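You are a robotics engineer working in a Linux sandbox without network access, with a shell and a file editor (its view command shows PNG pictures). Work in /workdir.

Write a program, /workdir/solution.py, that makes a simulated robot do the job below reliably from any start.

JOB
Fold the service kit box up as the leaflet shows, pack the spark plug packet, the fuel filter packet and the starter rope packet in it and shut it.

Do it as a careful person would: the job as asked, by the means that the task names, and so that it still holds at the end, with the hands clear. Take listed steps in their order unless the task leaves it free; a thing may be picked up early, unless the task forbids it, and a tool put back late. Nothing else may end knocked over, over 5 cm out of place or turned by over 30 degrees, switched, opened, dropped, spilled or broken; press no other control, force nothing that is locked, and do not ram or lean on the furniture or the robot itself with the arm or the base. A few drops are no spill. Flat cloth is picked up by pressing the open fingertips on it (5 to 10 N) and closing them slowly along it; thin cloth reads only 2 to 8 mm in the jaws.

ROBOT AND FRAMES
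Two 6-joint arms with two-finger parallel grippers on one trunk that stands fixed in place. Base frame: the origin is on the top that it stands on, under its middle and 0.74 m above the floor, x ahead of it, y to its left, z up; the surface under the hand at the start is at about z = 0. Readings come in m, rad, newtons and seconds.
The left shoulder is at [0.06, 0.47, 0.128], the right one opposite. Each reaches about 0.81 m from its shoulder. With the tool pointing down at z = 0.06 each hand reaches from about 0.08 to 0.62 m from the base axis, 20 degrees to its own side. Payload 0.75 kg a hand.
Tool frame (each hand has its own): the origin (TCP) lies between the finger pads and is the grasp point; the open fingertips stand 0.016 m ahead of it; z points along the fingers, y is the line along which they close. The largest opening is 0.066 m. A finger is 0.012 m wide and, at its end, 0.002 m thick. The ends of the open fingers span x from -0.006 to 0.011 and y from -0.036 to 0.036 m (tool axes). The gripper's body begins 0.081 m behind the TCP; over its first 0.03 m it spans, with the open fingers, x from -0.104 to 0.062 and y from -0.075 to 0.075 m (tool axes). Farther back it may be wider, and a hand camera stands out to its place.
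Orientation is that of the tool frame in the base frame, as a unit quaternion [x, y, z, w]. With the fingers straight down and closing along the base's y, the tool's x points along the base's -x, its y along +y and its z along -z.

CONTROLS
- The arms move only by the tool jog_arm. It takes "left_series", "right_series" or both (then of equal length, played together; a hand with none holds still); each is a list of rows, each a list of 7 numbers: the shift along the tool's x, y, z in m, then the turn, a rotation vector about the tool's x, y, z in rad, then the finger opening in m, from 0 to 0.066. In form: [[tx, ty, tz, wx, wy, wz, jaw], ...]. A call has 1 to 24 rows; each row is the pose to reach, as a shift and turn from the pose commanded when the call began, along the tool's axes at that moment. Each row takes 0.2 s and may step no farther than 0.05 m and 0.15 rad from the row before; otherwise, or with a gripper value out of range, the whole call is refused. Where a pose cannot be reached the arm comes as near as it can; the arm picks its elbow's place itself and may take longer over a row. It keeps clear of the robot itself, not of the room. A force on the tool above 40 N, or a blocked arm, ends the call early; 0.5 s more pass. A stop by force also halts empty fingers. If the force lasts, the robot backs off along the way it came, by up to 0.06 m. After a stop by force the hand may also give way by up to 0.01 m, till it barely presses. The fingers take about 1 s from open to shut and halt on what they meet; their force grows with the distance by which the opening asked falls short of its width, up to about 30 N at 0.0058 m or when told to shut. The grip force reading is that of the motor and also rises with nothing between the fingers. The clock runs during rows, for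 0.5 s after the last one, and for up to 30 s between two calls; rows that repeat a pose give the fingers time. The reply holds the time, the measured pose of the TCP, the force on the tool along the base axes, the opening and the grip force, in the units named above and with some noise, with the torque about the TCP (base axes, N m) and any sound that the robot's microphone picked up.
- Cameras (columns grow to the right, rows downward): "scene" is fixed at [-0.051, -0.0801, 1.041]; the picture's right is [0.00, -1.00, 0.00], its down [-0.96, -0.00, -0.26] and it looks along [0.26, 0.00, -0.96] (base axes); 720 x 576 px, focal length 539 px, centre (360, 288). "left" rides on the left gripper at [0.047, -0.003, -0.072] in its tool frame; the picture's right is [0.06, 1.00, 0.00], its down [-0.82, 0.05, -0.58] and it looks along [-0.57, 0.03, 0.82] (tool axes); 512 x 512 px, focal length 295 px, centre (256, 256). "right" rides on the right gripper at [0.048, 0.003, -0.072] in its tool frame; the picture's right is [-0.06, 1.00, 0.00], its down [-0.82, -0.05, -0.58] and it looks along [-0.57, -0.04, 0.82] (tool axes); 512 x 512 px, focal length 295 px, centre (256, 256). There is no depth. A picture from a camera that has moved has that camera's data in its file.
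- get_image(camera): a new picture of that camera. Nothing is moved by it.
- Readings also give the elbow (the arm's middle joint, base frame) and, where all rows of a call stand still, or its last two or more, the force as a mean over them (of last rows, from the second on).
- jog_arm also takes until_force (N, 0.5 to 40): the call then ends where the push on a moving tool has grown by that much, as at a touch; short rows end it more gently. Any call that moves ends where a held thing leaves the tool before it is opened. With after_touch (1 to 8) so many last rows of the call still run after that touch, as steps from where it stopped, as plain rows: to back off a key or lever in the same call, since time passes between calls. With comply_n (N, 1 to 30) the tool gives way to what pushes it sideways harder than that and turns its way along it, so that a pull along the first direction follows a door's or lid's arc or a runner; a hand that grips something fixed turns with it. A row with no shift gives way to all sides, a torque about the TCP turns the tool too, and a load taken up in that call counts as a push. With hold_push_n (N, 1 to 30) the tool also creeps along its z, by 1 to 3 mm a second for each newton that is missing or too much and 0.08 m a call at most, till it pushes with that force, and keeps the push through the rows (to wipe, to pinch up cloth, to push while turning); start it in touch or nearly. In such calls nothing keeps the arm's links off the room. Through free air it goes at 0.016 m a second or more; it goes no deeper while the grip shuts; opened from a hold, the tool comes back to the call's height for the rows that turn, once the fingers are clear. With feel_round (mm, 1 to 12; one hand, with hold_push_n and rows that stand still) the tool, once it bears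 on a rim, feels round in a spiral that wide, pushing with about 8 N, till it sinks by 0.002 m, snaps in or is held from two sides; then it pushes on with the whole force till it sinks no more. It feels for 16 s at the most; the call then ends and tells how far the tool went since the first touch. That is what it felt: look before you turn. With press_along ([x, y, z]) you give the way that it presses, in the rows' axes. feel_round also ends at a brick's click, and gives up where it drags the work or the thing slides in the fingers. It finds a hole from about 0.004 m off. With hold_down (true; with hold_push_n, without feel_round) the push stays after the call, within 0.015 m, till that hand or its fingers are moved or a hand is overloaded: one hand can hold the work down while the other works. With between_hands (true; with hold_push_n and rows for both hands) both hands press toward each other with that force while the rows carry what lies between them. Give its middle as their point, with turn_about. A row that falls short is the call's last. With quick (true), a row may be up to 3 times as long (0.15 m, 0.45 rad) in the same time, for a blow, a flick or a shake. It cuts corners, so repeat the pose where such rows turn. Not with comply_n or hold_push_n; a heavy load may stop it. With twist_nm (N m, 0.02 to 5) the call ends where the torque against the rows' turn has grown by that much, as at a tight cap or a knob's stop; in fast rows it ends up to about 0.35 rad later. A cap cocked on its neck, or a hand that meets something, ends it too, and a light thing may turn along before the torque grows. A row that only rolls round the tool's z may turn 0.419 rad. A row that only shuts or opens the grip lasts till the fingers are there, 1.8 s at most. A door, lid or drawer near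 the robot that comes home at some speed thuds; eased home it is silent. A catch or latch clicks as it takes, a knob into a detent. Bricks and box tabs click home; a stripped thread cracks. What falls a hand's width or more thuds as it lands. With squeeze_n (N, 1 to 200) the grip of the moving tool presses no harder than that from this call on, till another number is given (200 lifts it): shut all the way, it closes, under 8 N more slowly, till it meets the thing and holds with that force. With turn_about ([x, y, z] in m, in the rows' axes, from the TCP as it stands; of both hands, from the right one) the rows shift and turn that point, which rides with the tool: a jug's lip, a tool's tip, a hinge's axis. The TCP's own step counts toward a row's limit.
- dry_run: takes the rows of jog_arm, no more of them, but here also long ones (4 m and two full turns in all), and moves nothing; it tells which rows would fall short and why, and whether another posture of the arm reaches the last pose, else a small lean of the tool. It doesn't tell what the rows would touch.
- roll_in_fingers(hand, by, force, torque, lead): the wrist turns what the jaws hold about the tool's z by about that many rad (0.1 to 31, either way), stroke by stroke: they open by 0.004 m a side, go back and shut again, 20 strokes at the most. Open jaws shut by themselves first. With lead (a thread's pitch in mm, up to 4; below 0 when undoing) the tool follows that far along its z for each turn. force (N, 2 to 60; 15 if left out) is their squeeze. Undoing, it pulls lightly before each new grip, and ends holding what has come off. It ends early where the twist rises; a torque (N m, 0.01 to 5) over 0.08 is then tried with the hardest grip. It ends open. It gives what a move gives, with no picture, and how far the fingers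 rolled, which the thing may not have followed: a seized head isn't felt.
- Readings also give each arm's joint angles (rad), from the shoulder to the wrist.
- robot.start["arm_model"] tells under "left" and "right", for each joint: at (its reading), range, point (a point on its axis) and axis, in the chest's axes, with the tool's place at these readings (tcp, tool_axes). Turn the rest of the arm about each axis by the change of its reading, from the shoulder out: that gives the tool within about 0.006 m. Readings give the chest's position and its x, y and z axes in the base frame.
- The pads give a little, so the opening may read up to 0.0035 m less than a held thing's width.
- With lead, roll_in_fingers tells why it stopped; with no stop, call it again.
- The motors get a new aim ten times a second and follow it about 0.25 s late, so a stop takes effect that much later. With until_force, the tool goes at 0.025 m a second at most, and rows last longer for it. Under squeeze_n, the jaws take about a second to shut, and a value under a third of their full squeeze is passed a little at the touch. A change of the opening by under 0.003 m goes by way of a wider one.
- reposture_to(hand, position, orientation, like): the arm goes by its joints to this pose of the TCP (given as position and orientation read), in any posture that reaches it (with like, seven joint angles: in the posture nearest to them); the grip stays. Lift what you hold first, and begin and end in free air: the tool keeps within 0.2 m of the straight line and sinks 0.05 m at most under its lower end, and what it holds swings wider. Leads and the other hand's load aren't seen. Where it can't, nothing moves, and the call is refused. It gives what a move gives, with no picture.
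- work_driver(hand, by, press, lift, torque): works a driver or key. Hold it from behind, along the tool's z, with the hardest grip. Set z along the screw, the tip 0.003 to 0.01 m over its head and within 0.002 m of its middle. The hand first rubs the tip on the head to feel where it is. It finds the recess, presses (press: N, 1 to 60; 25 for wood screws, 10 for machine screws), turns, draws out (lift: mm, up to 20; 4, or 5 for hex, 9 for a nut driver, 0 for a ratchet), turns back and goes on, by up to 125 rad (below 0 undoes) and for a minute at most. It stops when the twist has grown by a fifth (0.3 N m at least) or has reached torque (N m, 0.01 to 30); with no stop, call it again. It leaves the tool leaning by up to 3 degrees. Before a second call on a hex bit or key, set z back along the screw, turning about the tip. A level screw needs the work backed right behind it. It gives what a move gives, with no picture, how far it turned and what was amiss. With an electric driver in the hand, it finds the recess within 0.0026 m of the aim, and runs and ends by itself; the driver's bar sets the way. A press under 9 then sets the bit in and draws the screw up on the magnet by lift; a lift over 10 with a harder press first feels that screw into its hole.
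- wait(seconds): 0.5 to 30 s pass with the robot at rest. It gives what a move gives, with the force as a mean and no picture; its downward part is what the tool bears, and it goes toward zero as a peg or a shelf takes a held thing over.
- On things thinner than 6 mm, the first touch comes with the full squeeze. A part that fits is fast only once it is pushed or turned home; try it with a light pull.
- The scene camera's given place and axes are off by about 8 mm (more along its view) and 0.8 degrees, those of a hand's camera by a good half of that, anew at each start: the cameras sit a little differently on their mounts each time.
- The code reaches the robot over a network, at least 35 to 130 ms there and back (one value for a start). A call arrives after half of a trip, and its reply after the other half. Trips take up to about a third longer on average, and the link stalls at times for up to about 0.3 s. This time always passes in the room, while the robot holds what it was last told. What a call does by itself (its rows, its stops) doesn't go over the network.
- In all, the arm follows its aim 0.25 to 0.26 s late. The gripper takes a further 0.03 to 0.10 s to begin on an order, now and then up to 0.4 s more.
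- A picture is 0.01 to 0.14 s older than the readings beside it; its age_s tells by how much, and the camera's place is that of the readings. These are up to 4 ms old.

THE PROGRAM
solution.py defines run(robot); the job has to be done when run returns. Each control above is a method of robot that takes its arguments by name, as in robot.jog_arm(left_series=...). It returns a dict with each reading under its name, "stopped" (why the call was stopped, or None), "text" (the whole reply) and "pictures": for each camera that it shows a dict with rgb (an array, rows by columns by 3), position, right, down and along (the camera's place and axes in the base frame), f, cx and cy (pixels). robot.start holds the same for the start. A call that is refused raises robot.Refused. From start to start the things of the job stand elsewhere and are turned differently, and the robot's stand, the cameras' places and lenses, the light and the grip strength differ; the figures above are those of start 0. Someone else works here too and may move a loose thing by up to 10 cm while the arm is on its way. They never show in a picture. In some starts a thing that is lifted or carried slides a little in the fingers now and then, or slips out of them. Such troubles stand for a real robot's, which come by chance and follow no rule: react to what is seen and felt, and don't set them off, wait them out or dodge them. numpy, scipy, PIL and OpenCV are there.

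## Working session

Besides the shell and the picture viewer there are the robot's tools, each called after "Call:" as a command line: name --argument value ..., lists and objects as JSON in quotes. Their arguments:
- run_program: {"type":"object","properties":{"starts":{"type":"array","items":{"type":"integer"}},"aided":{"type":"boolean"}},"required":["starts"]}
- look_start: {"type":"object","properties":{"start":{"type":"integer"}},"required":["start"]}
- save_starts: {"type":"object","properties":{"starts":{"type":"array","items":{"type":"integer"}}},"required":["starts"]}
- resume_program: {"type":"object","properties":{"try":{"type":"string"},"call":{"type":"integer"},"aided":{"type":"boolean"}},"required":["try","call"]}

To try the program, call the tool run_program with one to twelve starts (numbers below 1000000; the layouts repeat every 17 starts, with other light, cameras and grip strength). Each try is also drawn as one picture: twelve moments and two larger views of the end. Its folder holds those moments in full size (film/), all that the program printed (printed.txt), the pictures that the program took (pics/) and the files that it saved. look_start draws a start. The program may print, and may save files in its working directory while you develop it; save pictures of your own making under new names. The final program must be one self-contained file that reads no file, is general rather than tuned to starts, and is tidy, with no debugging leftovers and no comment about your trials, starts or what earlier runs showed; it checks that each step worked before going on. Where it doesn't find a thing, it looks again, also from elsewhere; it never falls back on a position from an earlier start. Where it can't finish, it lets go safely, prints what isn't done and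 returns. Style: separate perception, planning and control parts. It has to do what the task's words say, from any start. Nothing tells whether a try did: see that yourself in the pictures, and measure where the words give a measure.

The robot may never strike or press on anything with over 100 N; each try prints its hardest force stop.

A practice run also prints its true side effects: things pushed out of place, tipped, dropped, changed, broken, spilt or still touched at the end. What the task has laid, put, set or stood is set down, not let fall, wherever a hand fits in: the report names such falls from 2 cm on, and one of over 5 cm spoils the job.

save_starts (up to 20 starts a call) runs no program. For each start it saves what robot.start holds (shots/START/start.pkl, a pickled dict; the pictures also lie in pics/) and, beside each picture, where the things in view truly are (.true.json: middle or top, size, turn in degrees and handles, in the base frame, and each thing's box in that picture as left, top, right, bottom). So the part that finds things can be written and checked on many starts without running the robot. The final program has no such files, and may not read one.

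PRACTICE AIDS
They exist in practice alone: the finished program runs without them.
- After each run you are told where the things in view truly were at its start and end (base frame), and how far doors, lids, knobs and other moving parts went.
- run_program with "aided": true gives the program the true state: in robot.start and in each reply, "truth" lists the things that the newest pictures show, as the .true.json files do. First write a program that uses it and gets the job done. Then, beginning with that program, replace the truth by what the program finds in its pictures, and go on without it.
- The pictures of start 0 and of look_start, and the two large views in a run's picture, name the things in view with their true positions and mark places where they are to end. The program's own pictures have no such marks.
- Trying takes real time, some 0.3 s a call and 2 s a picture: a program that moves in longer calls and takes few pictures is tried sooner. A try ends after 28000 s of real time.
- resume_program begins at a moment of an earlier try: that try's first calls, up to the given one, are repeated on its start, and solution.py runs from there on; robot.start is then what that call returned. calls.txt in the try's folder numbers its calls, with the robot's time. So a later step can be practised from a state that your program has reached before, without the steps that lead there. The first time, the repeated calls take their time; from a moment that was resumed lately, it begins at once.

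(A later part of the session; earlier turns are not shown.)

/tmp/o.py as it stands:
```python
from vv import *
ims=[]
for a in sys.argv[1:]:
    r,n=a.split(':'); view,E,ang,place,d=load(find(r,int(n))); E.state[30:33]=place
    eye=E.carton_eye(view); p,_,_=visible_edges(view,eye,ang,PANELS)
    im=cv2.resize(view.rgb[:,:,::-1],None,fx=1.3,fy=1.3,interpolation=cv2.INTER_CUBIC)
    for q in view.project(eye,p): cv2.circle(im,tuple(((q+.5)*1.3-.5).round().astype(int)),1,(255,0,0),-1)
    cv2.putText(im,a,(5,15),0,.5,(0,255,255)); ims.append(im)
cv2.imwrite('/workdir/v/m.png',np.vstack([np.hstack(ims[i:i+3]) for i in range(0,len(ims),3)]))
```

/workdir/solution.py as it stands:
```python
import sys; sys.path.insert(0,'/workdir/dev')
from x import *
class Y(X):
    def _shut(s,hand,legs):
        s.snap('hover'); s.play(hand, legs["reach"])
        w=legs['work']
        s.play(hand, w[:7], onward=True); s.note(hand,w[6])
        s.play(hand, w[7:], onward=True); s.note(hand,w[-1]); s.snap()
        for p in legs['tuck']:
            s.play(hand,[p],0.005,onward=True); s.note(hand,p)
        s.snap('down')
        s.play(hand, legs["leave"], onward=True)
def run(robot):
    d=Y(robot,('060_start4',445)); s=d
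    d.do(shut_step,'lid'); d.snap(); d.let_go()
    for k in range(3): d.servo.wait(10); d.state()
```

```bash
cd /workdir; cat src/40_planner.py
```

```text
# ======================================================================================
# Planning: who does a stroke from where, and how the arms and the carton get there
# ======================================================================================


class Room:
    """What stands on the table besides the carton."""

    # upright cylinders (x, y, radius, height): the camera mast, and each arm's column and foot plate
    MAST = [(0, 0, 0.048, 0.04), (-0.005, 0, 0.033, 1.0)]
    BASES = [(0.06, y, r, h) for y in (-0.47, 0.47) for r, h in ((0.075, 0.17), (0.115, 0.025))]

    def __init__(self):
        self.leaflet, self.trinkets, self.packets = None, [], {}

    def packet_balls(self, names):
        balls = [np.zeros((0, 4))]
        for name in names:
            length, width, height = PACKETS[name]
            grid = itertools.product(*[np.linspace(-1, 1, int(side / 0.012) + 1) * (side / 2 - 0.008) for side in (length, width)])
            balls.append(balls_of(transform(table_pose(*self.packets[name]), lifted(np.array(list(grid)), height / 2)), 0.0115))
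        return np.vstack(balls)

    def clearance(self, balls, bases=True):
        """Least gap between each group of balls (..., n, 4) and all that must stay untouched."""
        x, y, z, radius = np.moveaxis(balls, -1, 0)
        gaps = np.ones(x.shape)
        for cx, cy, r, height in self.MAST + self.BASES * bases + [(*place, 0.025, 0.025) for place in self.trinkets]:
            gaps = np.minimum(gaps, np.maximum(np.hypot(x - cx, y - cy) - r, z - height))
        (width, depth, height), local = LEAFLET, transform(inverse(table_pose(*self.leaflet)), balls[..., :3])
        face = np.maximum((z * depth - (local[..., 1] + depth / 2) * height) / np.hypot(depth, height),
                          np.maximum(z - height, local[..., 1] - depth / 2 - 0.03))
        end = np.abs(local[..., 0]) - width / 2
        gaps = np.minimum(gaps, np.where((face > 0) & (end > 0), np.hypot(face, end), np.maximum(face, end)))
        return (gaps - radius).min(-1)


Keys = namedtuple("Keys", "poses jaws forces stages held")


def key_poses(legs, last):
    """A few waypoints that stand for a whole stroke, each with the number of the carton's shape at that moment
    and whether the other hand is holding then."""
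    keys, held = [], True
    for name, leg in legs.items():
        if name == "back":      # retraces the work
            continue
        stages = np.linspace(*{"work": (0, last - 1), "tuck": (last, last), "leave": (last, last)}.get(name, (0, 0)), len(leg))
        for point, stage in zip(leg, stages):
            move = point.pose - keys[-1][0] if keys else np.ones((4, 4))
            if (point is leg[-1] or np.linalg.norm(move[:3, 3]) > 0.028 or np.abs(move[:3, :3]).max() > 0.45
                    or np.linalg.norm(point.force - keys[-1][2]) > 7):
                keys.append((*point, round(stage), held))
    return Keys(*(np.array(column) for column in zip(*keys)))


def as_commanded(balls, forces):
    """A working gripper's balls (keys, n, 4), and the same about as they lie towards the holding one in the
    commanded poses, which is where the robot checks them."""
    shift = forces * [0.0018, 0.0018, 0.0008] + 0.025 * EZ
    return np.concatenate([balls, balls + lifted(shift, 0.0)[:, None]]).reshape(-1, 4)


def gap_between_arms(hand, joints, jaws, forces, holder):
    """Least gap between a working arm and the holding arm with the joint angles holder, as they are and as commanded."""
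    other = OTHER[hand]
    gaps = [gap_between(arm_balls(hand, joints, jaws), arm_balls(other, holder, 0.0)).min() + 0.005]
    for q, jaw, force in zip(joints, jaws, forces):
        gaps.append(gap_between(arm_balls(hand, q + joint_yield(hand, q, force), jaw),
                                arm_balls(other, holder + joint_yield(other, holder, bracing(force)), 0.0)))
    return min(gaps) - 0.005


Stance = namedtuple("Stance", "score hand stroke hold")
HOVER = 0.04


class Choices:
    """A step's strokes and holds, rated as far as that does not depend on where the carton lies.
    Ratings are 1 with all the wanted margins and 0 where something touches or a joint is at its limit."""

    def __init__(self, step):
        self.step = step
        shapes = [carton_balls(shape) for shape in step.shapes]
        card = np.vstack(shapes[:-1])
        card = card[np.unique(np.round(card[:, :3] / 0.006), axis=0, return_index=True)[1]]
        bystanders = carton_balls(step.shapes[0], set(PANELS) - step.touched)
        self.keys = [key_poses(stroke.legs, len(shapes) - 1) for stroke in step.strokes]
        swept = [gripper_balls(keys.poses, keys.jaws) for keys in self.keys]
        self.stroke_costs = np.array([stroke.cost for stroke in step.strokes])
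        self.stroke_ratings = np.array([min(self._off_table(path).min(), gap_between(path[:, ABOVE_TIPS], bystanders).min() + 0.004,
                                            *(gap_between(balls[ABOVE_FINGERS], shapes[stage]) for balls, stage in zip(path, keys.stages)))
                                        for path, keys in zip(swept, self.keys)]) / 0.008
        holds, costs, margins = (np.array(column) for column in zip(*step.holds))
        balls = gripper_balls(holds, np.zeros(len(holds)))
        ratings = np.minimum(self._off_table(balls), gap_between(balls[:, ABOVE_TIPS], card) - margins) / 0.008
        keep = ratings >= min(0.3, ratings.max())
        self.holds, self.hold_costs, self.hold_ratings = holds[keep], costs[keep], ratings[keep]
        self.pair_ratings = np.array([np.minimum(gap_between(balls[keep], as_commanded(path[keys.held], keys.forces[keys.held])) / 0.02,
                                                 self._steadiness(keys)) for path, keys in zip(swept, self.keys)])

    def _steadiness(self, keys):
        """Rating of each hold by the moment with which the stroke would spin the carton about it."""
        levers = (keys.poses @ np.r_[TIP, 1])[:, None, :3] - (self.holds @ np.r_[TIP, 1])[:, :3]
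        return (0.95 - np.abs(np.cross(levers, keys.forces[:, None])[keys.held, :, 2]).max(0)) / 0.55

    @staticmethod
    def _off_table(balls):
        return (balls[..., ABOVE_FINGERS, 2] - balls[..., ABOVE_FINGERS, 3]).min(-1) - CARD


class Planner:
    PARKED = {hand: tool_at([0.25, 0.47 * s, 0.19], tool_axes(-EZ, EY)) for hand, s in (("left", 1), ("right", -1))}
    GRID = np.arange(0.06, 0.421, 0.02), np.arange(-0.32, 0.141, 0.02), np.arange(-180, 180, 10) * DEG
    JOINT_STEP = np.array([0.07, 0.07, 0.08, 0.11, 0.11, 0.13])
    ENOUGH = 0.4

    def __init__(self, room, estimator):
        self.room, self.estimator = room, estimator
        self.places = np.stack(np.meshgrid(*self.GRID, indexing="ij"), -1).reshape(-1, 3)

    def reach(self, hand, poses, jaws, forces=None):
        """Rating of each path of tool poses (..., n, 4, 4) by joint limits, by the forces to exert and by the room."""
        q = solve_joints(hand, poses)
        ratings = joint_margin(q - self.estimator.offsets(hand)).min(-1) / 0.2
        if q.shape[-2] > 1:
            ratings[np.abs(np.diff(q, axis=-2)).max((-1, -2)) > 2.5] = -1
        # with the elbow nearly straight or nearly shut, the joints' friction reads as so much force that little is left to work with
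        ratings = np.minimum(ratings, np.interp(q[..., 2] - ELBOW_SET, np.array([10, 55, 125, 155]) * DEG, [0, 1, 1, 0]).min(-1))
        good = ratings > 0
        if good.any() and forces is not None and forces.any():
            ratings[good] = np.minimum(ratings[good], (42 - push_reading(hand, q[good], forces[good]).max(-1)) / 10)
        if good.any():
            balls = arm_balls(hand, q[good], np.broadcast_to(jaws, q.shape[:-1])[good])
            ratings[good] = np.minimum(ratings[good], self.room.clearance(balls).min(-1) / 0.02)
        return np.minimum(ratings, 1)

    def _scores(self, choices, cartons, hand):
        """Scores by carton pose, stroke and hold, with this hand doing the stroke."""
        strokes = np.stack([self.reach(hand, cartons[:, None] @ keys.poses, keys.jaws, keys.forces @ np.swapaxes(cartons[:, :3, :3], 1, 2))
                            if rating > 0 else -np.ones(len(cartons)) for keys, rating in zip(choices.keys, choices.stroke_ratings)], 1)
        strokes = np.minimum(strokes, choices.stroke_ratings)
        holds, useful = -np.ones((len(cartons), len(choices.holds))), strokes.max(1) > 0
        holds[useful] = self.reach(OTHER[hand], (cartons[useful, None] @ choices.holds)[:, :, None], 0.0)
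        ratings = np.minimum(np.minimum(strokes[:, :, None], choices.pair_ratings), np.minimum(holds, choices.hold_ratings)[:, None])
        return ratings - choices.stroke_costs[:, None] - choices.hold_costs

    def survey(self, choices, places):
        """The best score of a step at each of these places of the carton, before the arms are checked against each other."""
        if not len(places):
            return np.zeros(0)
        parts = np.array_split(table_pose(*places.T), 1 + len(places) // 25)
        return np.concatenate([np.max([self._scores(choices, part, hand).max((1, 2)) for hand in HANDS], 0) for part in parts])

    def stance(self, choices, carton, held=None):
        """The best hand, stroke and hold for a step; held is the hand and hold already in place, which is liked."""
        best, card = Stance(-1, None, None, None), carton_balls(choices.step.shapes[0], table=carton)
        for hand in HANDS:
            scores = self._scores(choices, carton[None], hand)[0]
            if held and held[0] == OTHER[hand]:
                scores[:, np.abs(choices.holds - held[1]).max((1, 2)) < 1e-6] += 0.1
            for index in np.argsort(-scores, axis=None)[:200]:
                i, j = np.unravel_index(index, scores.shape)
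                if scores[i, j] <= max(best.score, 0):
                    break
                poses, jaws, forces = (part[choices.keys[i].held] for part in choices.keys[i][:3])
                holder = solve_joints(OTHER[hand], carton @ choices.holds[j])
                gap = gap_between_arms(hand, solve_joints(hand, carton @ poses), jaws, forces @ carton[:3, :3].T, holder)
                score = min(scores[i, j], gap / 0.02)
                if score > max(best.score, 0) and self._way_in(hand, carton @ poses[0], np.vstack([arm_balls(OTHER[hand], holder, 0.0), card])):
                    best = Stance(score, hand, choices.step.strokes[i], choices.holds[j])
        return best

    def _way_in(self, hand, T, obstacles):
        ends = solve_joints(hand, np.array([self.PARKED[hand], T]))
        return self.transit(hand, *ends, [JAW_OPEN], obstacles, patience=0) is not None

    # ---- sliding the carton ----

    def carton_clearance(self, angles, places):
        """Gap between the carton and the room at each place; flat card may lie under an arm's foot plate."""
        rim = carton_rim(angles)
        rim = rim[np.unique(np.round(rim / [0.03, 0.03, 1]), axis=0, return_index=True)[1]]
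        standing, gaps = rim[:, 2] > 2 * CARD, []
        for part in np.array_split(table_pose(*places.T), 1 + len(places) // 1000):
            balls = balls_of(rim @ np.swapaxes(part[:, :3, :3], 1, 2) + part[:, None, :3, 3], 0.006)
            gap = self.room.clearance(balls, bases=False)
            gaps.append(np.minimum(gap, self.room.clearance(balls[:, standing])) if standing.any() else gap)
        return np.concatenate(gaps)

    @staticmethod
    def effort(move):
        return np.linalg.norm(move * [1, 1, 0.2], axis=-1)

    def slides(self, angles, start):
        """Cost of sliding the carton from start to each of self.places, their clearances, and each one's predecessor."""
        shape, gaps = tuple(len(axis) for axis in self.GRID), self.carton_clearance(angles, self.places)
        toll = 1 + np.clip((0.03 - gaps) / 0.015, 0, None) ** 2 + 300 * (gaps < -0.008)
        index, spacing = np.arange(len(gaps)).reshape(shape), np.array([axis[1] - axis[0] for axis in self.GRID])
        padded, links = np.pad(np.pad(index, [(0, 0), (0, 0), (1, 1)], "wrap"), [(1, 1), (1, 1), (0, 0)], constant_values=-1), []
        for move in itertools.product((-1, 0, 1), repeat=3):
            neighbour = padded[tuple(slice(1 + d, 1 + d + n) for d, n in zip(move, shape))]
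            a, b = index[neighbour >= 0], neighbour[neighbour >= 0]
            links.append((self.effort(spacing * move) * (toll[a] + toll[b]) / 2, a, b))
        away = self.effort(self.moves(start, self.places))
        near = np.argsort(away)[:10]
        links.append(((away[near] + 1e-4) * toll[near], np.full(len(near), len(gaps)), near))
        costs, a, b = (np.concatenate(part) for part in zip(*links))
        costs, before = csgraph.dijkstra(csr_matrix((costs, (a, b)), (len(gaps) + 1,) * 2), indices=len(gaps), return_predecessors=True)
        return costs[:-1], gaps, before[:-1]

    @staticmethod
    def moves(start, places):
        moves = places - start
        moves[..., 2] = wrap(moves[..., 2])
        return moves

    def route(self, angles, start, goal):
        """Places in small steps along which the carton slides from start to the place numbered goal."""
        before, chain = self.slides(angles, start)[2], [goal]
        while before[chain[-1]] < len(before):
            chain.append(before[chain[-1]])
        chain = np.vstack([start, self.places[chain[::-1]]])
        chain[:, 2] = np.unwrap(chain[:, 2])
        gaps, route, i = self.carton_clearance(angles, chain), [chain[:1]], 0
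        while i < len(chain) - 1:
            for j in range(len(chain) - 1, i, -1):
                line = np.linspace(chain[i], chain[j], 2 + int(self.effort(chain[j] - chain[i]) / 0.012))[1:]
                if j == i + 1 or self.carton_clearance(angles, line).min() > min(gaps[i:j + 1].min() - 0.002, 0.025):
                    break
            route.append(line)
            i = j
        return np.vstack(route)

    def best_place(self, angles, start, groups, shunned=()):
        """The place from which the most of the coming work can be done. groups holds the tasks in the order in which
        they are due, each task a list of Choices; gives the place's number, or None if it allows no task of the first group."""
        costs, gaps, _ = self.slides(angles, start)
        usable = (gaps > 0.008) & (costs < 8)
        for place in shunned:
            usable &= self.effort(self.moves(place, self.places)) > 0.04
        candidates = np.flatnonzero(usable)
        draw = np.random.default_rng(len(shunned)).random(len(candidates))
        candidates = candidates[np.argsort(draw * (0.5 + costs[candidates]))[:420]]
        values = -0.9 * np.sqrt(costs[candidates]) + np.minimum(gaps[candidates], 0.04) * 10
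        running = np.ones(len(candidates), bool)
        for number, group in enumerate(groups):
            places, done = self.places[candidates[running]], []
            for task in group:
                scores = np.ones(len(places))
                for choices in task:
                    alive = scores > self.ENOUGH
                    scores[alive] = np.minimum(scores[alive], self.survey(choices, places[alive]))
                done.append(scores > self.ENOUGH)
                values[running] += np.where(done[-1], 2 * np.minimum(scores, 0.9) if number == 0 else 0.7 * scores, 0)
            if number == 0:
                values[~np.any(done, 0)] = -np.inf
            running[running] = np.all(done, 0)
            running &= values >= np.sort(values)[-60:][0]
            if not running.any():
                break
        return candidates[values.argmax()] if len(values) and np.isfinite(values.max()) else None

    def slide_grip(self, angles, route):
        """The hand and handle that take the carton farthest along the route, and the number of its places that they cover."""
        cartons, card, best = table_pose(*route.T), carton_balls(angles), (0, None, None, 0)
        for handle in handles(angles):
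            poses = np.array([handle.hover.pose, handle.grip.pose])
            if gap_between(gripper_balls(poses, [handle.grip.jaw] * 2)[:, ABOVE_FINGERS], card).min() < 0.005:
                continue
            for hand in HANDS:
                ratings = np.minimum.accumulate(self.reach(hand, cartons[:, None] @ poses, handle.hover.jaw))
                jumps = np.abs(np.diff(solve_joints(hand, cartons @ poses[1]), axis=0)).max(1) > 1
                count = int(((ratings > 0.2) & (np.r_[0, np.cumsum(jumps)] == 0)).sum())
                value = (count - 1) * (1 + ratings[count - 1] - handle.cost)
                if count > 1 and value > best[0]:
                    best = value, hand, handle, count
        return best[1:]

    # ---- free moves ----

    def transit(self, hand, start, goal, jaws, obstacles, patience=200):
        """Joint rows from start to goal that keep clear of the room, the table and the obstacles (balls); None if there are none."""
        def above(q, height):
            T = raised(forward(hand, q), height)
            T[:2, 3] += 0.3 * height * unit(SHOULDER[hand][:2] - T[:2, 3])
            up = solve_joints(hand, T)
            up[5] = q[5] + wrap(up[5] - q[5])
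            return np.clip(up, JOINT_LOW + 0.1, JOINT_HIGH - 0.1) if height else q

        def rated(corners):
            rows = np.vstack([np.linspace(a, b, 2 + int(np.max(np.abs(b - a) / self.JOINT_STEP)))[1:]
                              for a, b in zip(corners, corners[1:]) if b is not a])
            balls = arm_balls(hand, np.vstack([start, (np.vstack([start, rows[:-1]]) + rows) / 2, rows]), max(jaws))
            gaps = np.minimum(np.minimum(self.room.clearance(balls), gap_between(balls, obstacles)),
                              (balls[..., 2] - balls[..., 3]).min(1))
            blocked = gaps.min() < min(0.006, gaps[0] - 0.002, gaps[-1] - 0.002)
            return np.inf if blocked else len(rows) + 30 * (np.clip(1 - gaps / 0.028, 0, 1) ** 2).sum(), rows

        heights = (0, 0.05, 0.11, 0.2)
        tries = [rated([start, above(start, a), above(goal, b), goal]) for a, b in itertools.product(heights, heights) if abs(a - b) < 0.12]
        draw, parked = np.random.default_rng(0), solve_joints(hand, self.PARKED[hand])
        while len(tries) < patience and (min(cost for cost, _ in tries) == np.inf or 13 < len(tries) < 40):
            ends = [above(q, draw.choice(heights[:3])) for q in (start, goal)]
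            via = draw.dirichlet([1, 1, 1]) @ [*ends, parked] + draw.normal(0, 0.2, 6)
            tries.append(rated([start, ends[0], above(via, 0.01 + 0.2 * draw.random()), ends[1], goal]))
        cost, rows = min(tries, key=lambda found: found[0])
        return rows if cost < np.inf else None
```

```bash
cd /workdir; cat src/50_servo.py src/60_job.py
```

```text
# ======================================================================================
# Control: the arms
# ======================================================================================


class Trouble(Exception):
    """A step did not work."""


class Arm:
    """One arm's latest readings, its last command, and a learnt model of how it trails commands."""

    def __init__(self, hand):
        self.hand = hand
        self.command, self.jaw_command = None, JAW_OPEN
        self.exact = False              # whether the command is known, not guessed
        self.heading = np.zeros(6)
        self.aim = None                 # the last waypoint that was asked for
        # per joint: lag by friction (rad) and sag per unit of gravity torque (rad per N m)
        self.trail = np.array([[2.4, 0], [17.5, -3.6], [7, -1.9], [2, -20], [3, -16], [4, 0]]) / 1000
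        self.trail_spread = np.array([np.diag([a, b]) ** 2.0 for a, b in
                                      np.array([[1, 0], [3, 0.5], [2, 0.5], [1, 8], [1, 6], [1.5, 0]]) / 1000])

    def read(self, reply):
        self.read_pose = pose(reply[self.hand + "_position"],
                              Rotation.from_quat(reply[self.hand + "_orientation"]).as_matrix())
        self.read_joints = np.delete(reply[self.hand + "_joint angles"], 2)
        self.jaw = reply[self.hand + "_grip_width"]
        self.force = np.array(reply[self.hand + "_contact_force"])

    def lead(self, joints, heading):
        """How far the command must lie beyond joints for the arm to get there."""
        return self.trail[:, 0] * heading + self.trail[:, 1] * gravity_torque(self.hand, joints)

    def learn(self, moving):
        """Refine the trailing model, or else the guess at the command, from where the joints that were moving have come to rest."""
        lag = solve_joints(self.hand, self.command) - self.read_joints
        if not self.exact:
            self.command = forward(self.hand, self.read_joints + np.where(moving, self.lead(self.read_joints, self.heading), lag))
            return
        for j, terms in enumerate(np.column_stack([self.heading, gravity_torque(self.hand, self.read_joints)])):
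            if moving[j]:
                gain = self.trail_spread[j] @ terms / (terms @ self.trail_spread[j] @ terms + 0.002 ** 2)
                self.trail[j] += gain * np.clip(lag[j] - terms @ self.trail[j], -0.006, 0.006)
                self.trail_spread[j] -= np.outer(gain, terms @ self.trail_spread[j])


class Servo:
    """Moves the true tool poses along given paths, allowing for joint offsets, friction and sag."""

    ROWS = 24
    SAFE_READING = 34       # N; the robot stops at 40

    def __init__(self, robot, estimator):
        self.robot, self.estimator = robot, estimator
        self.arms = {hand: Arm(hand) for hand in HANDS}
        self.clicks = 0
        self.carrying = False       # otherwise it is no harm when card slides out of the fingers
        self._read(robot.start)
        for hand in HANDS:
            self.guess_command(hand)

    def _read(self, reply):
        self.reply = reply
        self.clicks += str(reply.get("heard")).count("click")
        for arm in self.arms.values():
            arm.read(reply)

    def guess_command(self, hand):
        """The command of an arm that was told to stay where it was, and has since sagged until friction held it."""
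        arm = self.arms[hand]
        sag = arm.lead(arm.read_joints, 0)
        lead = np.sign(sag) * np.maximum(np.abs(sag) - arm.trail[:, 0], 0)
        arm.command, arm.exact = forward(hand, arm.read_joints + lead), False

    def joints(self, hand):
        return solve_joints(hand, self.tool(hand))

    def tool(self, hand):
        arm = self.arms[hand]
        return self.estimator.corrected(hand, arm.read_joints, arm.read_pose)

    def view(self, camera, picture=None):
        picture = picture or self.robot.get_image(camera=camera)["pictures"][camera]
        if camera == "scene":
            return View(camera, picture)
        arm = self.arms[camera]
        return View(camera, picture, arm.read_joints, arm.read_pose, arm.jaw)

    def wait(self, seconds):
        self._read(self.robot.wait(seconds=seconds))

    def synchronise(self, hand):
        """Rows count from the commanded pose, which a stop leaves unknown; naming a pose outright, in free air, mends that."""
        arm = self.arms[hand]
        if arm.exact:
            return
        self.guess_command(hand)
        T = raised(arm.command, 0.004)
        try:
            self._read(self.robot.reposture_to(hand=hand, position=T[:3, 3].tolist(), like=np.insert(arm.read_joints, 2, 0).tolist(),
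                                               orientation=Rotation.from_matrix(T[:3, :3]).as_quat().tolist()))
            arm.command, arm.exact = T, True
        except self.robot.Refused:
            pass

    def _targets(self, hand, path, onward):
        """Commanded poses, jaw openings and joint headings that make the arm pass through path."""
        arm, offsets, rows = self.arms[hand], self.estimator.offsets(hand), []
        before = anchor = solve_joints(hand, arm.aim.pose) - offsets if onward else arm.read_joints
        heading = arm.heading
        for joints, jaw, force in path:
            yielding, joints = joint_yield(hand, joints, force), joints - offsets
            change = joints - anchor
            moving = np.abs(change) > 0.0012
            heading, anchor = np.where(moving, np.sign(change), heading), np.where(moving, joints, anchor)
            if np.abs(joints - before).max() < 1e-5:
                heading = np.where(np.abs(yielding) > 0.002, np.sign(yielding), heading)
            if force.any():
                shares = np.linspace(1, 0.3, 15)
                readings = np.linalg.norm(np.outer(shares, force) + friction_force(hand, joints, heading), axis=1)
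                yielding = yielding * shares[np.argmin(np.maximum(readings, self.SAFE_READING))]
            rows.append((forward(hand, joints + arm.lead(joints, heading) + yielding), jaw, heading, np.abs(change) > 0.004))
            before = joints
        return rows

    def _play(self, targets, options):
        """Send the targets, cut into rows of allowed length, in as few calls as may be."""
        commands, rows = {hand: self.arms[hand].command for hand in targets}, []
        for k in range(max(map(len, targets.values()))):
            due = {hand: path[min(k, len(path) - 1)] for hand, path in targets.items()}
            steps = np.array([pose_step(commands[hand], due[hand][0]) for hand in due])
            parts = int((np.linalg.norm(steps.reshape(-1, 2, 3), axis=2) / [0.048, 0.145]).max()) + 1
            rows += [{hand: (blend(commands[hand], target[0], (i + 1) / parts), *target[1:3]) for hand, target in due.items()}
                     for i in range(parts)]
            commands = {hand: target[0] for hand, target in due.items()}
        while rows:
            batch, rows = rows[:self.ROWS], rows[self.ROWS:]
            self._read(self.robot.jog_arm(**options, **{
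                hand + "_series": [[*pose_step(self.arms[hand].command, row[hand][0]).tolist(), float(row[hand][1])] for row in batch]
                for hand in targets}))
            for hand, row in batch[-1].items():
                self.arms[hand].command, self.arms[hand].jaw_command, self.arms[hand].heading = row
            stop = self.reply["stopped"] or next((key for key in self.reply if "out of reach" in key), None)
            if stop:
                for hand in targets:
                    self.guess_command(hand)
                if "left the tool" not in stop or self.carrying:
                    raise Trouble("the arm %s" % stop)
                rows = batch[min(int(re.search(r"row (\d+)", stop).group(1)), len(batch)) - 1:] + rows

    def follow(self, paths, free=False, onward=False, **options):
        """Play {hand: [(true joint angles, jaw, force to exert), ...]}, one entry a row; free says that nothing is touched."""
        targets = {hand: self._targets(hand, path, onward) for hand, path in paths.items()}
        for hand, path in paths.items():
            self.arms[hand].aim = Waypoint(forward(hand, path[-1][0]), *path[-1][1:])
        self._play(targets, options)
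        if free:
            for hand, rows in targets.items():
                self.arms[hand].learn(rows[-1][3])

    def straight(self, hand, waypoints, step=0.02, turn=0.1, start=None):
        """Rows along straight tool moves through waypoints."""
        last, path = start or Waypoint(self.tool(hand), self.arms[hand].jaw_command), []
        for point in waypoints:
            point = Waypoint(*point)
            point = point._replace(jaw=last.jaw if point.jaw is None else point.jaw)
            move = pose_step(last.pose, point.pose)
            n = max(1, int(np.ceil(max(np.linalg.norm(move[:3]) / step, np.linalg.norm(move[3:]) / turn,
                                       abs(point.jaw - last.jaw) / 0.012, np.linalg.norm(point.force - last.force) / 6))))
            path += [(solve_joints(hand, blend(last.pose, point.pose, t)), last.jaw + t * (point.jaw - last.jaw),
                      last.force + t * (point.force - last.force)) for t in np.arange(1, n + 1) / n]
            last = point
        return path

    def move(self, hand, waypoints, step=0.02, turn=0.1, free=False, onward=False, braced=False, **options):
        """onward goes on from the last waypoint, not from where the tool is; braced has the other hand, which is
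        pressing down, push against this one's sideways forces."""
        paths = {hand: self.straight(hand, waypoints, step, turn, self.arms[hand].aim if onward else None)}
        if braced:
            T, jaw, _ = self.arms[OTHER[hand]].aim
            paths[OTHER[hand]] = [(solve_joints(OTHER[hand], T), jaw, bracing(force)) for _, _, force in paths[hand]]
        self.follow(paths, free, onward, **options)

    def settle(self, hand, T, within=0.0012):
        """Correct what is left of the error at T, in free air."""
        for _ in range(3):
            if np.linalg.norm(self.tool(hand)[:3, 3] - T[:3, 3]) < within:
                return
            self.move(hand, [(T, None)])

    def grip(self, hand, jaw, **options):
        arm = self.arms[hand]
        self._play({hand: [(arm.command, jaw, arm.heading)] * 2}, options)


# ======================================================================================
# Control: the job
# ======================================================================================


class Worker:
    """Moves the hands about the room and does single steps on the carton."""

    def __init__(self, robot):
        self.estimator, self.room = Estimator(), Room()
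        self.servo, self.planner = Servo(robot, self.estimator), Planner(self.room, self.estimator)
        self.angles = dict(FLAT)
        self.held = None            # the hand that presses the carton down, and its pose on the carton

    @property
    def carton(self):
        return self.estimator.carton

    # ---- free moves ----

    def obstacles(self, hand):
        other = OTHER[hand]
        return np.vstack([carton_balls(self.angles, table=self.carton), self.room.packet_balls(self.room.packets),
                          arm_balls(other, self.servo.joints(other), self.servo.arms[other].jaw)])

    def go(self, hand, point, may_park=True):
        """Take a hand through free air to a waypoint; the other hand makes room if it has to."""
        arm, goal, other = self.servo.arms[hand], solve_joints(hand, point.pose), OTHER[hand]
        self.servo.synchronise(hand)
        may_park = may_park and not (self.held and self.held[0] == other)
        if may_park and gap_between(arm_balls(hand, goal, JAW_OPEN), arm_balls(other, self.servo.joints(other), JAW_OPEN)) < 0.03:
            self.park(other)
        rows = self.planner.transit(hand, self.servo.joints(hand), goal, (arm.jaw, point.jaw), self.obstacles(hand))
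        if rows is None and may_park:
            self.park(other)
            rows = self.planner.transit(hand, self.servo.joints(hand), goal, (arm.jaw, point.jaw), self.obstacles(hand))
        if rows is None:
            raise Trouble("the %s hand has no free way" % hand)
        self.servo.follow({hand: [(q, point.jaw, NO_FORCE) for q in rows]}, free=True)

    def park(self, hand):
        if self.held and self.held[0] == hand:
            self.let_go()
        if np.abs(self.servo.tool(hand) - Planner.PARKED[hand]).max() > 0.08:
            self.go(hand, Waypoint(Planner.PARKED[hand], JAW_OPEN), may_park=False)

    def play(self, hand, waypoints, step=0.01, **options):
        braced = bool(self.held) and self.held[0] != hand and options.get("onward", False)
        self.servo.move(hand, placed(self.carton, waypoints), step, 0.14, braced=braced, **options)

    # ---- holding the carton down ----

    def press(self, hand, point):
        """Touch down lightly, then press from the height that was felt; gives the waypoint at that height."""
        self.play(hand, [Waypoint(raised(point.pose, 0.007), point.jaw), Waypoint(point.pose, point.jaw),
                         Waypoint(point.pose, point.jaw, -5 * EZ)], 0.006)
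        felt = self.servo.tool(hand)[2, 3] - point.pose[2, 3]
        if abs(felt) > 0.005:
            raise Trouble("the %s hand did not come down on the card" % hand)
        point = point._replace(pose=raised(point.pose, felt))
        self.play(hand, [point._replace(force=-5 * EZ), point], onward=True)
        return point

    def hold(self, hand, T):
        self.go(hand, Waypoint(self.carton @ raised(T, HOVER), 0.045))
        self.look(hand)
        self.play(hand, [Waypoint(raised(T, 0.014), 0.0)], free=True)
        self.press(hand, Waypoint(T, 0.0, bracing(NO_FORCE)))
        self.held = hand, T

    def let_go(self):
        if self.held:
            hand, self.held = self.held[0], None
            here = self.servo.tool(hand)
            self.servo.move(hand, [(here, None), (raised(here, 0.004), None), (withdrawn(raised(here, 0.004), HOVER), None)], 0.012)

    # ---- strokes ----

    def perform(self, step, stance):
        hand, legs = stance.hand, stance.stroke.legs
        if not (self.held and self.held[0] != hand and np.allclose(self.held[1], stance.hold)):
            self.let_go()
            self.park(hand)
            self.hold(OTHER[hand], stance.hold)
        self.go(hand, placed(self.carton, legs["hover"])[0])
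        self.look(hand)
        getattr(self, "_" + step.kind)(hand, legs)
        self.angles = dict(step.shapes[-1])

    def _lift(self, hand, legs):
        self.play(hand, legs["hover"] + legs["reach"][:1])
        self.play(hand, legs["reach"][1:], 0.003, onward=True)
        self.note(hand, legs["reach"][-1])
        self.play(hand, legs["work"], onward=True)
        self.note(hand, legs["work"][-1])
        self.play(hand, legs["leave"], onward=True)

    def _fold(self, hand, legs):
        self.play(hand, legs["reach"])
        self.play(hand, legs["work"], 0.006, onward=True)
        self.note(hand, legs["work"][-1])
        self.play(hand, legs["back"] + legs["leave"], onward=True)

    def _pinch(self, hand, legs):
        self.play(hand, legs["reach"])
        self.servo.grip(hand, 0.0, squeeze_n=12)
        self.play(hand, legs["work"])
        self.note(hand, legs["work"][-1])
        self.play(hand, legs["back"], onward=True)
        self.play(hand, legs["leave"], squeeze_n=200)

    def _roll(self, hand, legs):
        self.play(hand, legs["reach"])
        self.play(hand, legs["work"], 0.004, onward=True)
        self.servo.grip(hand, 0.0)
        self.note(hand, legs["work"][-1])
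        self.play(hand, legs["leave"])

    def _shut(self, hand, legs):
        self.play(hand, legs["reach"])
        self.play(hand, legs["work"], onward=True)
        self.play(hand, legs["tuck"], 0.005, onward=True)
        self.note(hand, legs["tuck"][-1])
        self.play(hand, legs["leave"], onward=True)

    # ---- sliding the carton ----

    def slide(self, goal):
        """Slide the carton to the planner's place number goal, in legs with a look after each."""
        self.let_go()
        for _ in range(16):
            here = table_place(self.carton)
            route = self.planner.route(self.angles, here, goal)
            efforts = np.r_[0, np.cumsum(self.planner.effort(np.diff(route, axis=0)))]
            if efforts[-1] < 0.02:
                return
            room = self.planner.carton_clearance(self.angles, route[efforts < 0.2]).min()
            hand, handle, count = self.planner.slide_grip(self.angles, route[efforts < np.interp(room, [0.01, 0.05], [0.11, 0.22])])
            if hand is None:
                raise Trouble("no hand can slide the carton")
            self.park(OTHER[hand])
            self.go(hand, placed(self.carton, [handle.hover])[0])
            self.look(hand)
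            self._drag(hand, handle, route[:count] + np.outer(np.linspace(1, 0, count), Planner.moves(here, table_place(self.carton))))
            self.look(hand)

    def _drag(self, hand, handle, route):
        grip = handle.grip
        if handle.pinch:
            self.play(hand, [grip])
            self.servo.grip(hand, 0.0)
            carried = Waypoint(raised(grip.pose, 0.002), 0.0)
        else:
            carried = self.press(hand, grip)
        self.servo.move(hand, [placed(T, [carried])[0] for T in table_pose(*route.T)], 0.014, 0.1, onward=True)
        self.estimator.place_carton(table_place(self.servo.tool(hand) @ inverse(grip.pose)), 0.008, 0.05)
        self.play(hand, [Waypoint(grip.pose, grip.jaw), handle.hover], 0.012)
```

```bash
cd /workdir; cat dev/x.py dev/w.py dev/h.py dev/vv.py dev/o.py dev/t_plan.py; sed -n '/def observe_fingers/,/^    def [a-z]/p' dev/old_perception.txt; cat build.sh
```

```text
from w import *
def wrist_force(S,hand):
    a=S.arms[hand]; q=a.read_joints
    tau=(solve_joints(hand,a.command)-q-a.trail[:,1]*gravity_torque(hand,q))*JOINT_STIFFNESS
    J=np.stack([joint_yield(hand,q,e)*JOINT_STIFFNESS for e in np.eye(3)],1); w=1/(a.trail[:,0]*JOINT_STIFFNESS+.1)
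    return np.linalg.lstsq(J*w[:,None],tau*w,rcond=None)[0]
class X(DW):
    def note(s,hand,p,tag=''):
        a=s.servo.arms[hand]; C=s.carton; t=inverse(C)@s.servo.tool(hand); s.pic(hand); R=C[:3,:3].T
        h=s.held and 'hold %s |F|%.0f'%(((transform(inverse(C)@s.servo.tool(s.held[0]),TIP)-transform(s.held[1],TIP))*1e3).round(),np.linalg.norm(s.servo.arms[s.held[0]].force))
        s.state('  err %s f %s |F|%.0f w %.1f %s'%((transform(t,TIP)-transform(p.pose,TIP))*1e3,(R@wrist_force(s.servo,hand)).round(),np.linalg.norm(a.force),a.jaw*1e3,h))
# dev wrapper round Worker: truth-aided look, notes, snapshots
from h import *
import json
pl=lambda t:np.array([*t['centre'][:2],t['yaw']*DEG])
class DW(Worker):
    def __init__(s,robot,snap=None,save=True):
        st=pickle.load(open('/workdir/runs/%s/snap%d.pkl'%snap,'rb')) if snap else None
        s.r=Proxy(robot,st['n'] if st else 0); Worker.__init__(s,s.r); s.save=save
        if st:
            s.estimator.__dict__.update(st['E']); s.angles=st['ang']; s.r.truth=st['truth']; s.held=st.get('held'); s.room.__dict__.update(st.get('room',{}))
            for h in HANDS: s.servo.arms[h].__dict__.update(st['arms'][h],exact=st['arms'][h].get('exact',True))
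        T=s.r.truth
        if s.room.leaflet is None:
            s.room.leaflet=pl(T['box leaflet']); s.room.trinkets=[t['centre'][:2] for k,t in T.items() if 'spray' in k]
            s.room.packets={k:pl(T[k+' packet']) for k in PACKETS if k+' packet' in T}
    def snap(s,tag=''):
        pickle.dump(dict(n=s.r.n,E=s.estimator.__dict__,ang=s.angles,held=s.held,room=s.room.__dict__,truth=s.r.truth,arms={h:s.servo.arms[h].__dict__ for h in HANDS}),open('snap%d.pkl'%s.r.n,'wb')); print('SNAP',s.r.n,tag)
    def tang(s):
        a=dict(s.angles)
        for k,t in s.r.truth.items():
            if 'now' in t and t['n']==s.r.n: a[k.replace('lid wing','wing').replace('lid flap','flap')]=t['now']*DEG
        return a
    def state(s,tag=''):
        b=s.r.truth['service kit box']
        print(s.r.n,tag,'box',b['centre'],b['yaw'],b['tilt'],' '.join('%s=%.0f'%(SHORT(k),t['now']) for k,t in s.r.truth.items() if 'now' in t and abs(t['now'])>1 and t['n']==s.r.n))
    def pic(s,cam):
        v=s.servo.view(cam)
        if s.save: pickle.dump(dict(v={k:x for k,x in v.__dict__.items() if k not in('tan','robot')},E=s.estimator.__dict__,ang=s.tang(),believed=dict(s.angles),truth=s.r.truth),open('v%03d_%s.pkl'%(s.r.n,cam),'wb'))
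        return v
    def look(s,hand,quiet=True):
        v=s.pic(hand); s.angles=s.tang(); E=s.estimator; E.loosen_carton(.003,.024)
        f=E.observe_carton(v,s.angles,PANELS)
        if f is None: E.place_carton(pl(s.r.truth['service kit box']),.003,.02); f=E.observe_carton(v,s.angles,PANELS); print('   refit',f and f[2:])
        if not quiet: s.state('look')
    def note(s,hand,p,tag=''):
        a=s.servo.arms[hand]; C=s.carton; t=inverse(C)@s.servo.tool(hand); s.pic(hand)
        s.state('  err %s F %s w %.1f'%((transform(t,TIP)-transform(p.pose,TIP))*1e3,(C[:3,:3].T@a.force).round(),a.jaw*1e3))
    def do(s,mk,name,later=()):
        for k in range(3):
            ch=Choices(mk(s.angles,name)); st=s.planner.stance(ch,s.carton,s.held)
            if st.score>.4: break
            g=s.planner.best_place(s.angles,table_place(s.carton),[[[ch]]]+list(later)); print('slide to',s.planner.places[g]*[1e3,1e3,1/DEG]); s.slide(g); s.state('slid')
        print('==',ch.step.kind,name,st.hand,'score %.2f cost %.2f'%(st.score,st.stroke.cost),'hold',None if st.hold is None else (transform(st.hold,TIP)[:2]*1e3,(st.hold[:3,2]*100).round()))
        s.perform(ch.step,st); s.look(st.hand,False)
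# dev harness: proxy that logs, keeps truth, and snapshots state for resume
import sys,pickle,os,time,glob
from core import *
np.set_printoptions(precision=1,suppress=True,linewidth=220)
class Proxy:
    def __init__(s,r,n=0):
        s._r=r; s.start=r.start; s.Refused=r.Refused; s.n=n; s.truth={}; s.log=open('log.pkl','ab'); s.take(r.start)
    def take(s,r):
        for t in r.get('truth') or []: s.truth[t['name'].replace('service kit box ','')]=dict(t,n=s.n)
    def __getattr__(s,name):
        def f(**k):
            s.n+=1; r=getattr(s._r,name)(**k); s.take(r)
            for key in r:
                if not key.startswith(('left_','right_','chest')) and 'joints allow' not in key and 'stops so far' not in key and not key.startswith('stopped') and key not in('stopped','text','t','truth','pictures','taken'): print('   [%d]'%s.n,key,r[key])
            if r['stopped']: print('   [%d] STOP'%s.n,r['stopped'])
            pickle.dump((s.n,name,k,{a:b for a,b in r.items() if a not in('pictures','text')}),s.log); s.log.flush()
            if name=='get_image':
                s.lastpic=(s.n,k['camera'])
                cv2.imwrite('c%03d_%s.png'%s.lastpic,r['pictures'][k['camera']]['rgb'][:,:,::-1])
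            return r
        return f
SHORT=lambda k:''.join(w[0] for w in k.split()).upper() if ' ' in k else k
class Dev:
    def __init__(s,robot,snap=None):
        st=pickle.load(open('/workdir/runs/%s/snap%d.pkl'%snap,'rb')) if snap else None
        s.r=Proxy(robot,st['n'] if st else 0); s.E=Estimator(); s.S=Servo(s.r,s.E); s.ang=dict(FLAT); s.x={}
        if st:
            s.E.__dict__.update(st['E']); s.ang=st['ang']; s.x=st['x']; s.r.truth=st['truth']
            for h in HANDS: s.S.arms[h].__dict__.update(st['arms'][h])
    def snap(s,tag=''):
        pickle.dump(dict(n=s.r.n,E=s.E.__dict__,ang=s.ang,x=s.x,truth=s.r.truth,arms={h:s.S.arms[h].__dict__ for h in HANDS}),open('snap%d.pkl'%s.r.n,'wb')); print('SNAP',s.r.n,tag)
    def tbox(s):
        b=s.r.truth['service kit box']; return [*b['centre'][:2],b['yaw']*DEG]
    def tang(s):
        for k,t in s.r.truth.items():
            if 'now' in t: s.ang[k.replace('lid wing','wing').replace('lid flap','flap')]=t['now']*DEG
    def state(s,tag=''):
        b=s.r.truth['service kit box']
        print(s.r.n,tag,'box',b['centre'],b['yaw'],b['tilt'],' '.join('%s%s=%.0f'%('' if t['n']==s.r.n else '~',SHORT(k),t['now']) for k,t in s.r.truth.items() if 'now' in t and abs(t['now'])>1))
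    def see(s,cam,tag='',names=None,loose=.003):
        v=s.S.view(cam); s.tang(); s.E.loosen_carton(loose,loose*8)
        f=s.E.observe_carton(v,s.ang,names or PANELS)
        pickle.dump(dict(v={k:x for k,x in v.__dict__.items() if k not in('tan','robot')},E=s.E.__dict__,ang=dict(s.ang),truth=s.r.truth),open('v%03d_%s.pkl'%(s.r.n,cam),'wb'))
        s.state('%s fit=%s'%(tag,f and '%d/%.2f'%f[2:])); return v
    def show(s,h,T=None,tag='',side=0):
        a=s.S.arms[h]; t=s.S.tool(h); tip=transform(inverse(s.E.carton)@t,fingertip(side,a.jaw))
        print(s.r.n,tag,h[0],'tip',tip*1e3,*(['err',(t-T)[:3,3]*1e3] if T is not None else []),'F',s.E.carton[:3,:3].T@a.force,'w %.1f'%(a.jaw*1e3))
import sys,pickle,glob; sys.path.insert(0,'/workdir/dev')
from core import *
np.set_printoptions(precision=1,suppress=True,linewidth=220)
def load(f):
    d=pickle.load(open(f,'rb')); v=d['v']; g=v['given']
    pic=dict(rgb=v['rgb'],position=g[:3,3],right=g[:3,0],down=g[:3,1],along=g[:3,2],f=v['f'],cx=v['centre'][0]+.5,cy=v['centre'][1]+.5)
    view=View(v['camera'],pic,v['joints'],v['tool']); E=Estimator()
    n=len(d['E']['state']); E.state[:n]=d['E']['state']; E.covariance[:n,:n]=d['E']['covariance']
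    b=d['truth']['service kit box']
    return view,E,d['ang'],np.array([*b['centre'][:2],b['yaw']*DEG]),d
def find(run,n): return glob.glob('/workdir/runs/%s*/v%03d_*.pkl'%(run,n))[0]
from vv import *
def draw(view,eye,ang,tag,k=1.3):
    e=Shape(ang).edges(view,eye); im=view.rgb[:,:,::-1].copy(); im[view.robot]=im[view.robot]*[1,1,.4]+[0,0,60]
    im=cv2.resize(im,None,fx=k,fy=k,interpolation=cv2.INTER_CUBIC)
    if len(e.points):
      m,c=view.find_steps(e.pixels,e.normals,2.5)
      for q,ok in zip(e.pixels,(abs(m)<1)&(c>.06)): cv2.circle(im,tuple(((q+.5)*k-.5).round().astype(int)),1,(0,255,0) if ok else (255,0,0),-1)
    cv2.putText(im,tag,(5,15),0,.5,(0,255,255)); return im
def sheet(ims,cols=3):
    h,w=max(i.shape[0] for i in ims),max(i.shape[1] for i in ims); ims=[np.pad(i,[(0,h-i.shape[0]),(0,w-i.shape[1]),(0,0)]) for i in ims]; ims+=[0*ims[0]]*(-len(ims)%cols)
    cv2.imwrite('/workdir/v/m.png',np.vstack([np.hstack(ims[i:i+cols]) for i in range(0,len(ims),cols)]))
if __name__=='__main__':
  ims=[]
  for a in sys.argv[1:]:
    r,n=a.split(':'); view,E,ang,place,d=load(find(r,int(n))); E.place_carton(place,.004,.03); E.expect_folds(ang,.03); E.expect_folds({'floor':0},1e-4)
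    import time; t=time.time(); f=E.fit_carton([view]); t=time.time()-t; E.accept(f)
    print(a,'%.2fs'%t,'%.0f %.2f'%f[2:4],(E.state[30:33]-place)*[1e3,1e3,1/DEG],{k:round((E.angles[k]-ang[k])/DEG,1) for k in PANELS if E.doubt(k)<.02 and k!='floor'})
    ims.append(draw(view,E.carton_eye(view,E.state),E.angles,a))
  sheet(ims)
import sys,json,time; sys.path.insert(0,'/workdir/dev')
from core import *
np.set_printoptions(precision=2,suppress=True,linewidth=200)
def truth(n):
    T={}
    for c in('left','right','scene'):
        for t in json.load(open('/workdir/shots/%d/pics/000_%s.true.json'%(n,c)))['things']: T[t['name']]=t
    return T
pl=lambda t:np.array([*t['centre'][:2],t['yaw']*DEG])
def room_of(n):
    T=truth(n); R=Room(); R.leaflet=pl(T['box leaflet']); R.trinkets=[t['centre'][:2] for k,t in T.items() if 'spray' in k]
    R.packets={k:pl(T[k+' packet']) for k in PACKETS if k+' packet' in T}
    return R,pl(T['service kit box'])
if __name__=='__main__':
    ang=dict(FLAT); steps=[]
    for mk,name in [(f,s+' side') for s in SIDES for f in(lift_step,fold_step)]+[(ear_step,s+e) for s in SIDES for e in(' front ear',' back ear')]+[(f,'inner wall') for f in(lift_step,fold_step,roll_step)]+[(f,n) for n in('left wing','right wing','flap') for f in(lift_step,fold_step)]:
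        t=time.time(); st=mk(ang,name); t1=time.time(); ch=Choices(st); ang=st.shapes[-1]; steps.append(ch)
        print(st.kind,name,'%.1f %.1f'%(t1-t,time.time()-t1),'strokes ok',(ch.stroke_ratings>.6).sum(),'/',len(st.strokes),'keys',len(ch.keys[0][0]),'holds',len(ch.holds),'pairs>1',(ch.pair_ratings>1).any(0).sum())
    import pickle; pickle.dump(steps,open('/tmp/steps.pkl','wb'))
    def observe_fingers(self, view):
        """Learn a hand camera's mounting from the outline of the open fingertips."""
        mount = inverse(view.tool) @ view.given
        return self._fuse(lambda state: mount @ nudge(state[self.MOUNT[view.camera]]), lambda eye: FINGER_EDGES,
                          view, 90, 0.75, image=np.float32(150) - np.minimum(view.tan, 100), hidden=0 * view.robot)


#!/bin/bash
cd /workdir; cat src/[0-9]*.py > dev/core.py
```

```bash
cd /workdir; cat dev/old_perception.txt | sed -n 1,60p; grep -n "_fuse" dev/old_perception.txt; cat runs/006_start4/calls.txt | head -40; ls runs/006_start4 runs/005_start4; cat runs/006_start4/solution.py 2>/dev/null | head -60
```

```text
# ======================================================================================
# Perception
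# ======================================================================================


class View:
    """One picture with its camera's data as given, and the colour maps drawn from it."""

    def __init__(self, camera, picture, joints=None, tool=None, jaw=None):
        self.camera, self.joints, self.tool, self.jaw = camera, joints, tool, jaw
        axes = np.column_stack([picture["right"], picture["down"], picture["along"]])
        self.given = pose(picture["position"], Rotation.from_matrix(axes).as_matrix())
        self.f, self.centre = picture["f"], np.array([picture["cx"], picture["cy"]]) - 0.5
        self.rgb = np.ascontiguousarray(picture["rgb"])
        self.size = np.array(self.rgb.shape[1::-1])
        r, g, b = np.moveaxis(self.rgb.astype(np.float32), 2, 0)
        self.tan = (r + g) / 2 - 0.75 * b          # high on card, lower on wood, near zero on the robot
        dark = ((self.rgb.max(2) < 110) & (r - b < 0.12 * r + 8)).astype(np.uint8)
        dark = cv2.morphologyEx(dark, cv2.MORPH_OPEN, np.ones((7, 7), np.uint8))
        self.robot = cv2.dilate(dark, np.ones((9, 9), np.uint8))

    def project(self, eye, points):
        """Pixels of points seen from the camera pose eye; points behind it land far outside."""
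        p = (points - eye[:3, 3]) @ eye[:3, :3]
        return np.where(p[..., 2:] > 0.01, self.f * p[..., :2] / np.maximum(p[..., 2:], 0.01) + self.centre, -1e4)

    def on_plane(self, eye, pixels, z):
        rays = lifted((np.asarray(pixels, float) - self.centre) / self.f, 1.0) @ eye[:3, :3].T
        return eye[:3, 3] + rays * (z - eye[2, 3]) / np.minimum(rays[..., 2:], -1e-3)

    def shows(self, pixels, border=3):
        return ((pixels > border) & (pixels < self.size - 1 - border)).all(-1)

    def pose_jacobian(self, eye, points):
        """Change of each pixel with a small shift and turn of the camera along its own axes."""
        x, y, z = ((points - eye[:3, 3]) @ eye[:3, :3]).T
        x, y, o = x / z, y / z, np.zeros_like(z)
        return self.f * np.stack([np.stack([-1 / z, o, x / z, x * y, -1 - x * x, y], -1),
                                  np.stack([o, -1 / z, y / z, 1 + y * y, -x * y, -x], -1)], 1)


def sample(image, pixels, outside=0.0):
    flat = np.asarray(pixels, np.float32).reshape(-1, 2)
    padded = np.resize(flat, (-(-max(len(flat), 1) // 512), 512, 2))
    values = cv2.remap(image, padded[..., 0], padded[..., 1], cv2.INTER_LINEAR, borderValue=outside)
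    return values.reshape((-1,) + image.shape[2:])[:len(flat)].reshape(np.shape(pixels)[:-1] + image.shape[2:])


def nudge(step):
    return pose(step[:3], rotation(step[3:]))


def pose_step(A, B):
    D = inverse(A) @ B
    return np.r_[D[:3, 3], rotation_vector(D[:3, :3])]


def edge_normals(view, eye, points, tangents, outward):
    """Pixels of edge points, and the picture direction across each edge that leads off its face."""
    pixels = view.project(eye, points)
227:    def _fuse(self, predict, edges_from, view, least_matched, least_share, **maps):
249:        return self._fuse(lambda state: self.carton_eye(view, state),
255:        return self._fuse(lambda state: mount @ nudge(state[self.MOUNT[view.camera]]), lambda eye: FINGER_EDGES,
1 0.1 s get_image
2 1.8 s reposture_to
3 3.2 s reposture_to
4 4.8 s jog_arm
5 4.9 s get_image
6 7.9 s jog_arm
7 8.0 s get_image
8 13.1 s jog_arm
9 13.2 s get_image
10 14.5 s jog_arm
11 16.1 s jog_arm
12 17.2 s jog_arm
13 18.4 s jog_arm
14 20.0 s jog_arm
15 20.8 s jog_arm
16 21.6 s jog_arm
17 22.4 s jog_arm
18 25.2 s jog_arm
19 27.8 s jog_arm
20 27.8 s get_image
21 31.1 s jog_arm
22 31.2 s get_image
23 36.5 s jog_arm
24 36.6 s get_image
25 37.6 s jog_arm
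26 38.8 s jog_arm
27 40.1 s jog_arm
28 40.9 s jog_arm
29 41.9 s jog_arm
30 42.6 s jog_arm
31 43.4 s jog_arm
32 44.2 s jog_arm
33 47.0 s jog_arm
runs/005_start4:
001_scene.pkl
004_right.pkl
006_right.pkl
008_right.pkl
010_right.pkl
012_right.pkl
014_right.pkl
016_right.pkl
018_right.pkl
020_right.pkl
022_right.pkl
024_right.pkl
026_right.pkl
029_left.pkl
031_left.pkl
033_left.pkl
035_left.pkl
037_left.pkl
039_left.pkl
041_left.pkl
043_left.pkl
045_left.pkl
047_left.pkl
049_left.pkl
051_left.pkl
055_right.pkl
057_right.pkl
059_right.pkl
061_right.pkl
063_right.pkl
calls.txt
film
film.png
pics
printed.txt
solution.py

runs/006_start4:
c001_scene.png
c005_right.png
c007_right.png
c009_right.png
c020_left.png
c022_left.png
c024_left.png
calls.txt
film
film.png
log.pkl
pics
printed.txt
snap33.pkl
solution.py
v001_scene.pkl
v005_right.pkl
v007_right.pkl
v009_right.pkl
v020_left.pkl
v022_left.pkl
v024_left.pkl
import sys; sys.path.insert(0,'/workdir/dev')
from h import *
def run(robot):
    d=Dev(robot); S,E=d.S,d.E
    E.place_carton(d.tbox(),.01,.03); d.see('scene')
    D=tool_axes(-EZ,EY); rng=np.random.default_rng(0)
    S.reposture('left',solve_joints('left',pose([.2,.3,.22],D)))
    S.reposture('right',solve_joints('right',pose([.22,-.3,.22],D)))
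    for h,o,ctr in(('right',[.22,-.42,.25],[.2,-.16,.13]),('left',[.2,.3,.22],[.2,-.03,.13])):
        for k,(a,l) in enumerate([(0,0),(1.2,.3),(-1.,.35)]):
            T=pose(ctr,rotation([-l if h=='left' else l*(-1)**k,l/2,0])@rotation(a*EZ)@D)
            S.move(h,[(T,None)],.035,free=True); d.show(h,T); v=d.see(h,loose=0); print(bool(E.observe_fingers(v)))
        for k in range(8):
            T=T.copy(); T[:3,3]=ctr+rng.uniform(-1,1,3)*(.04 if k<4 else .006)
            S.move(h,[(T,None)],.02,free=True); d.show(h,T)
        print(S.arms[h].trail.T*1e3)
        S.move(h,[(pose(o,D),None)],.035,free=True)
    d.snap()
```

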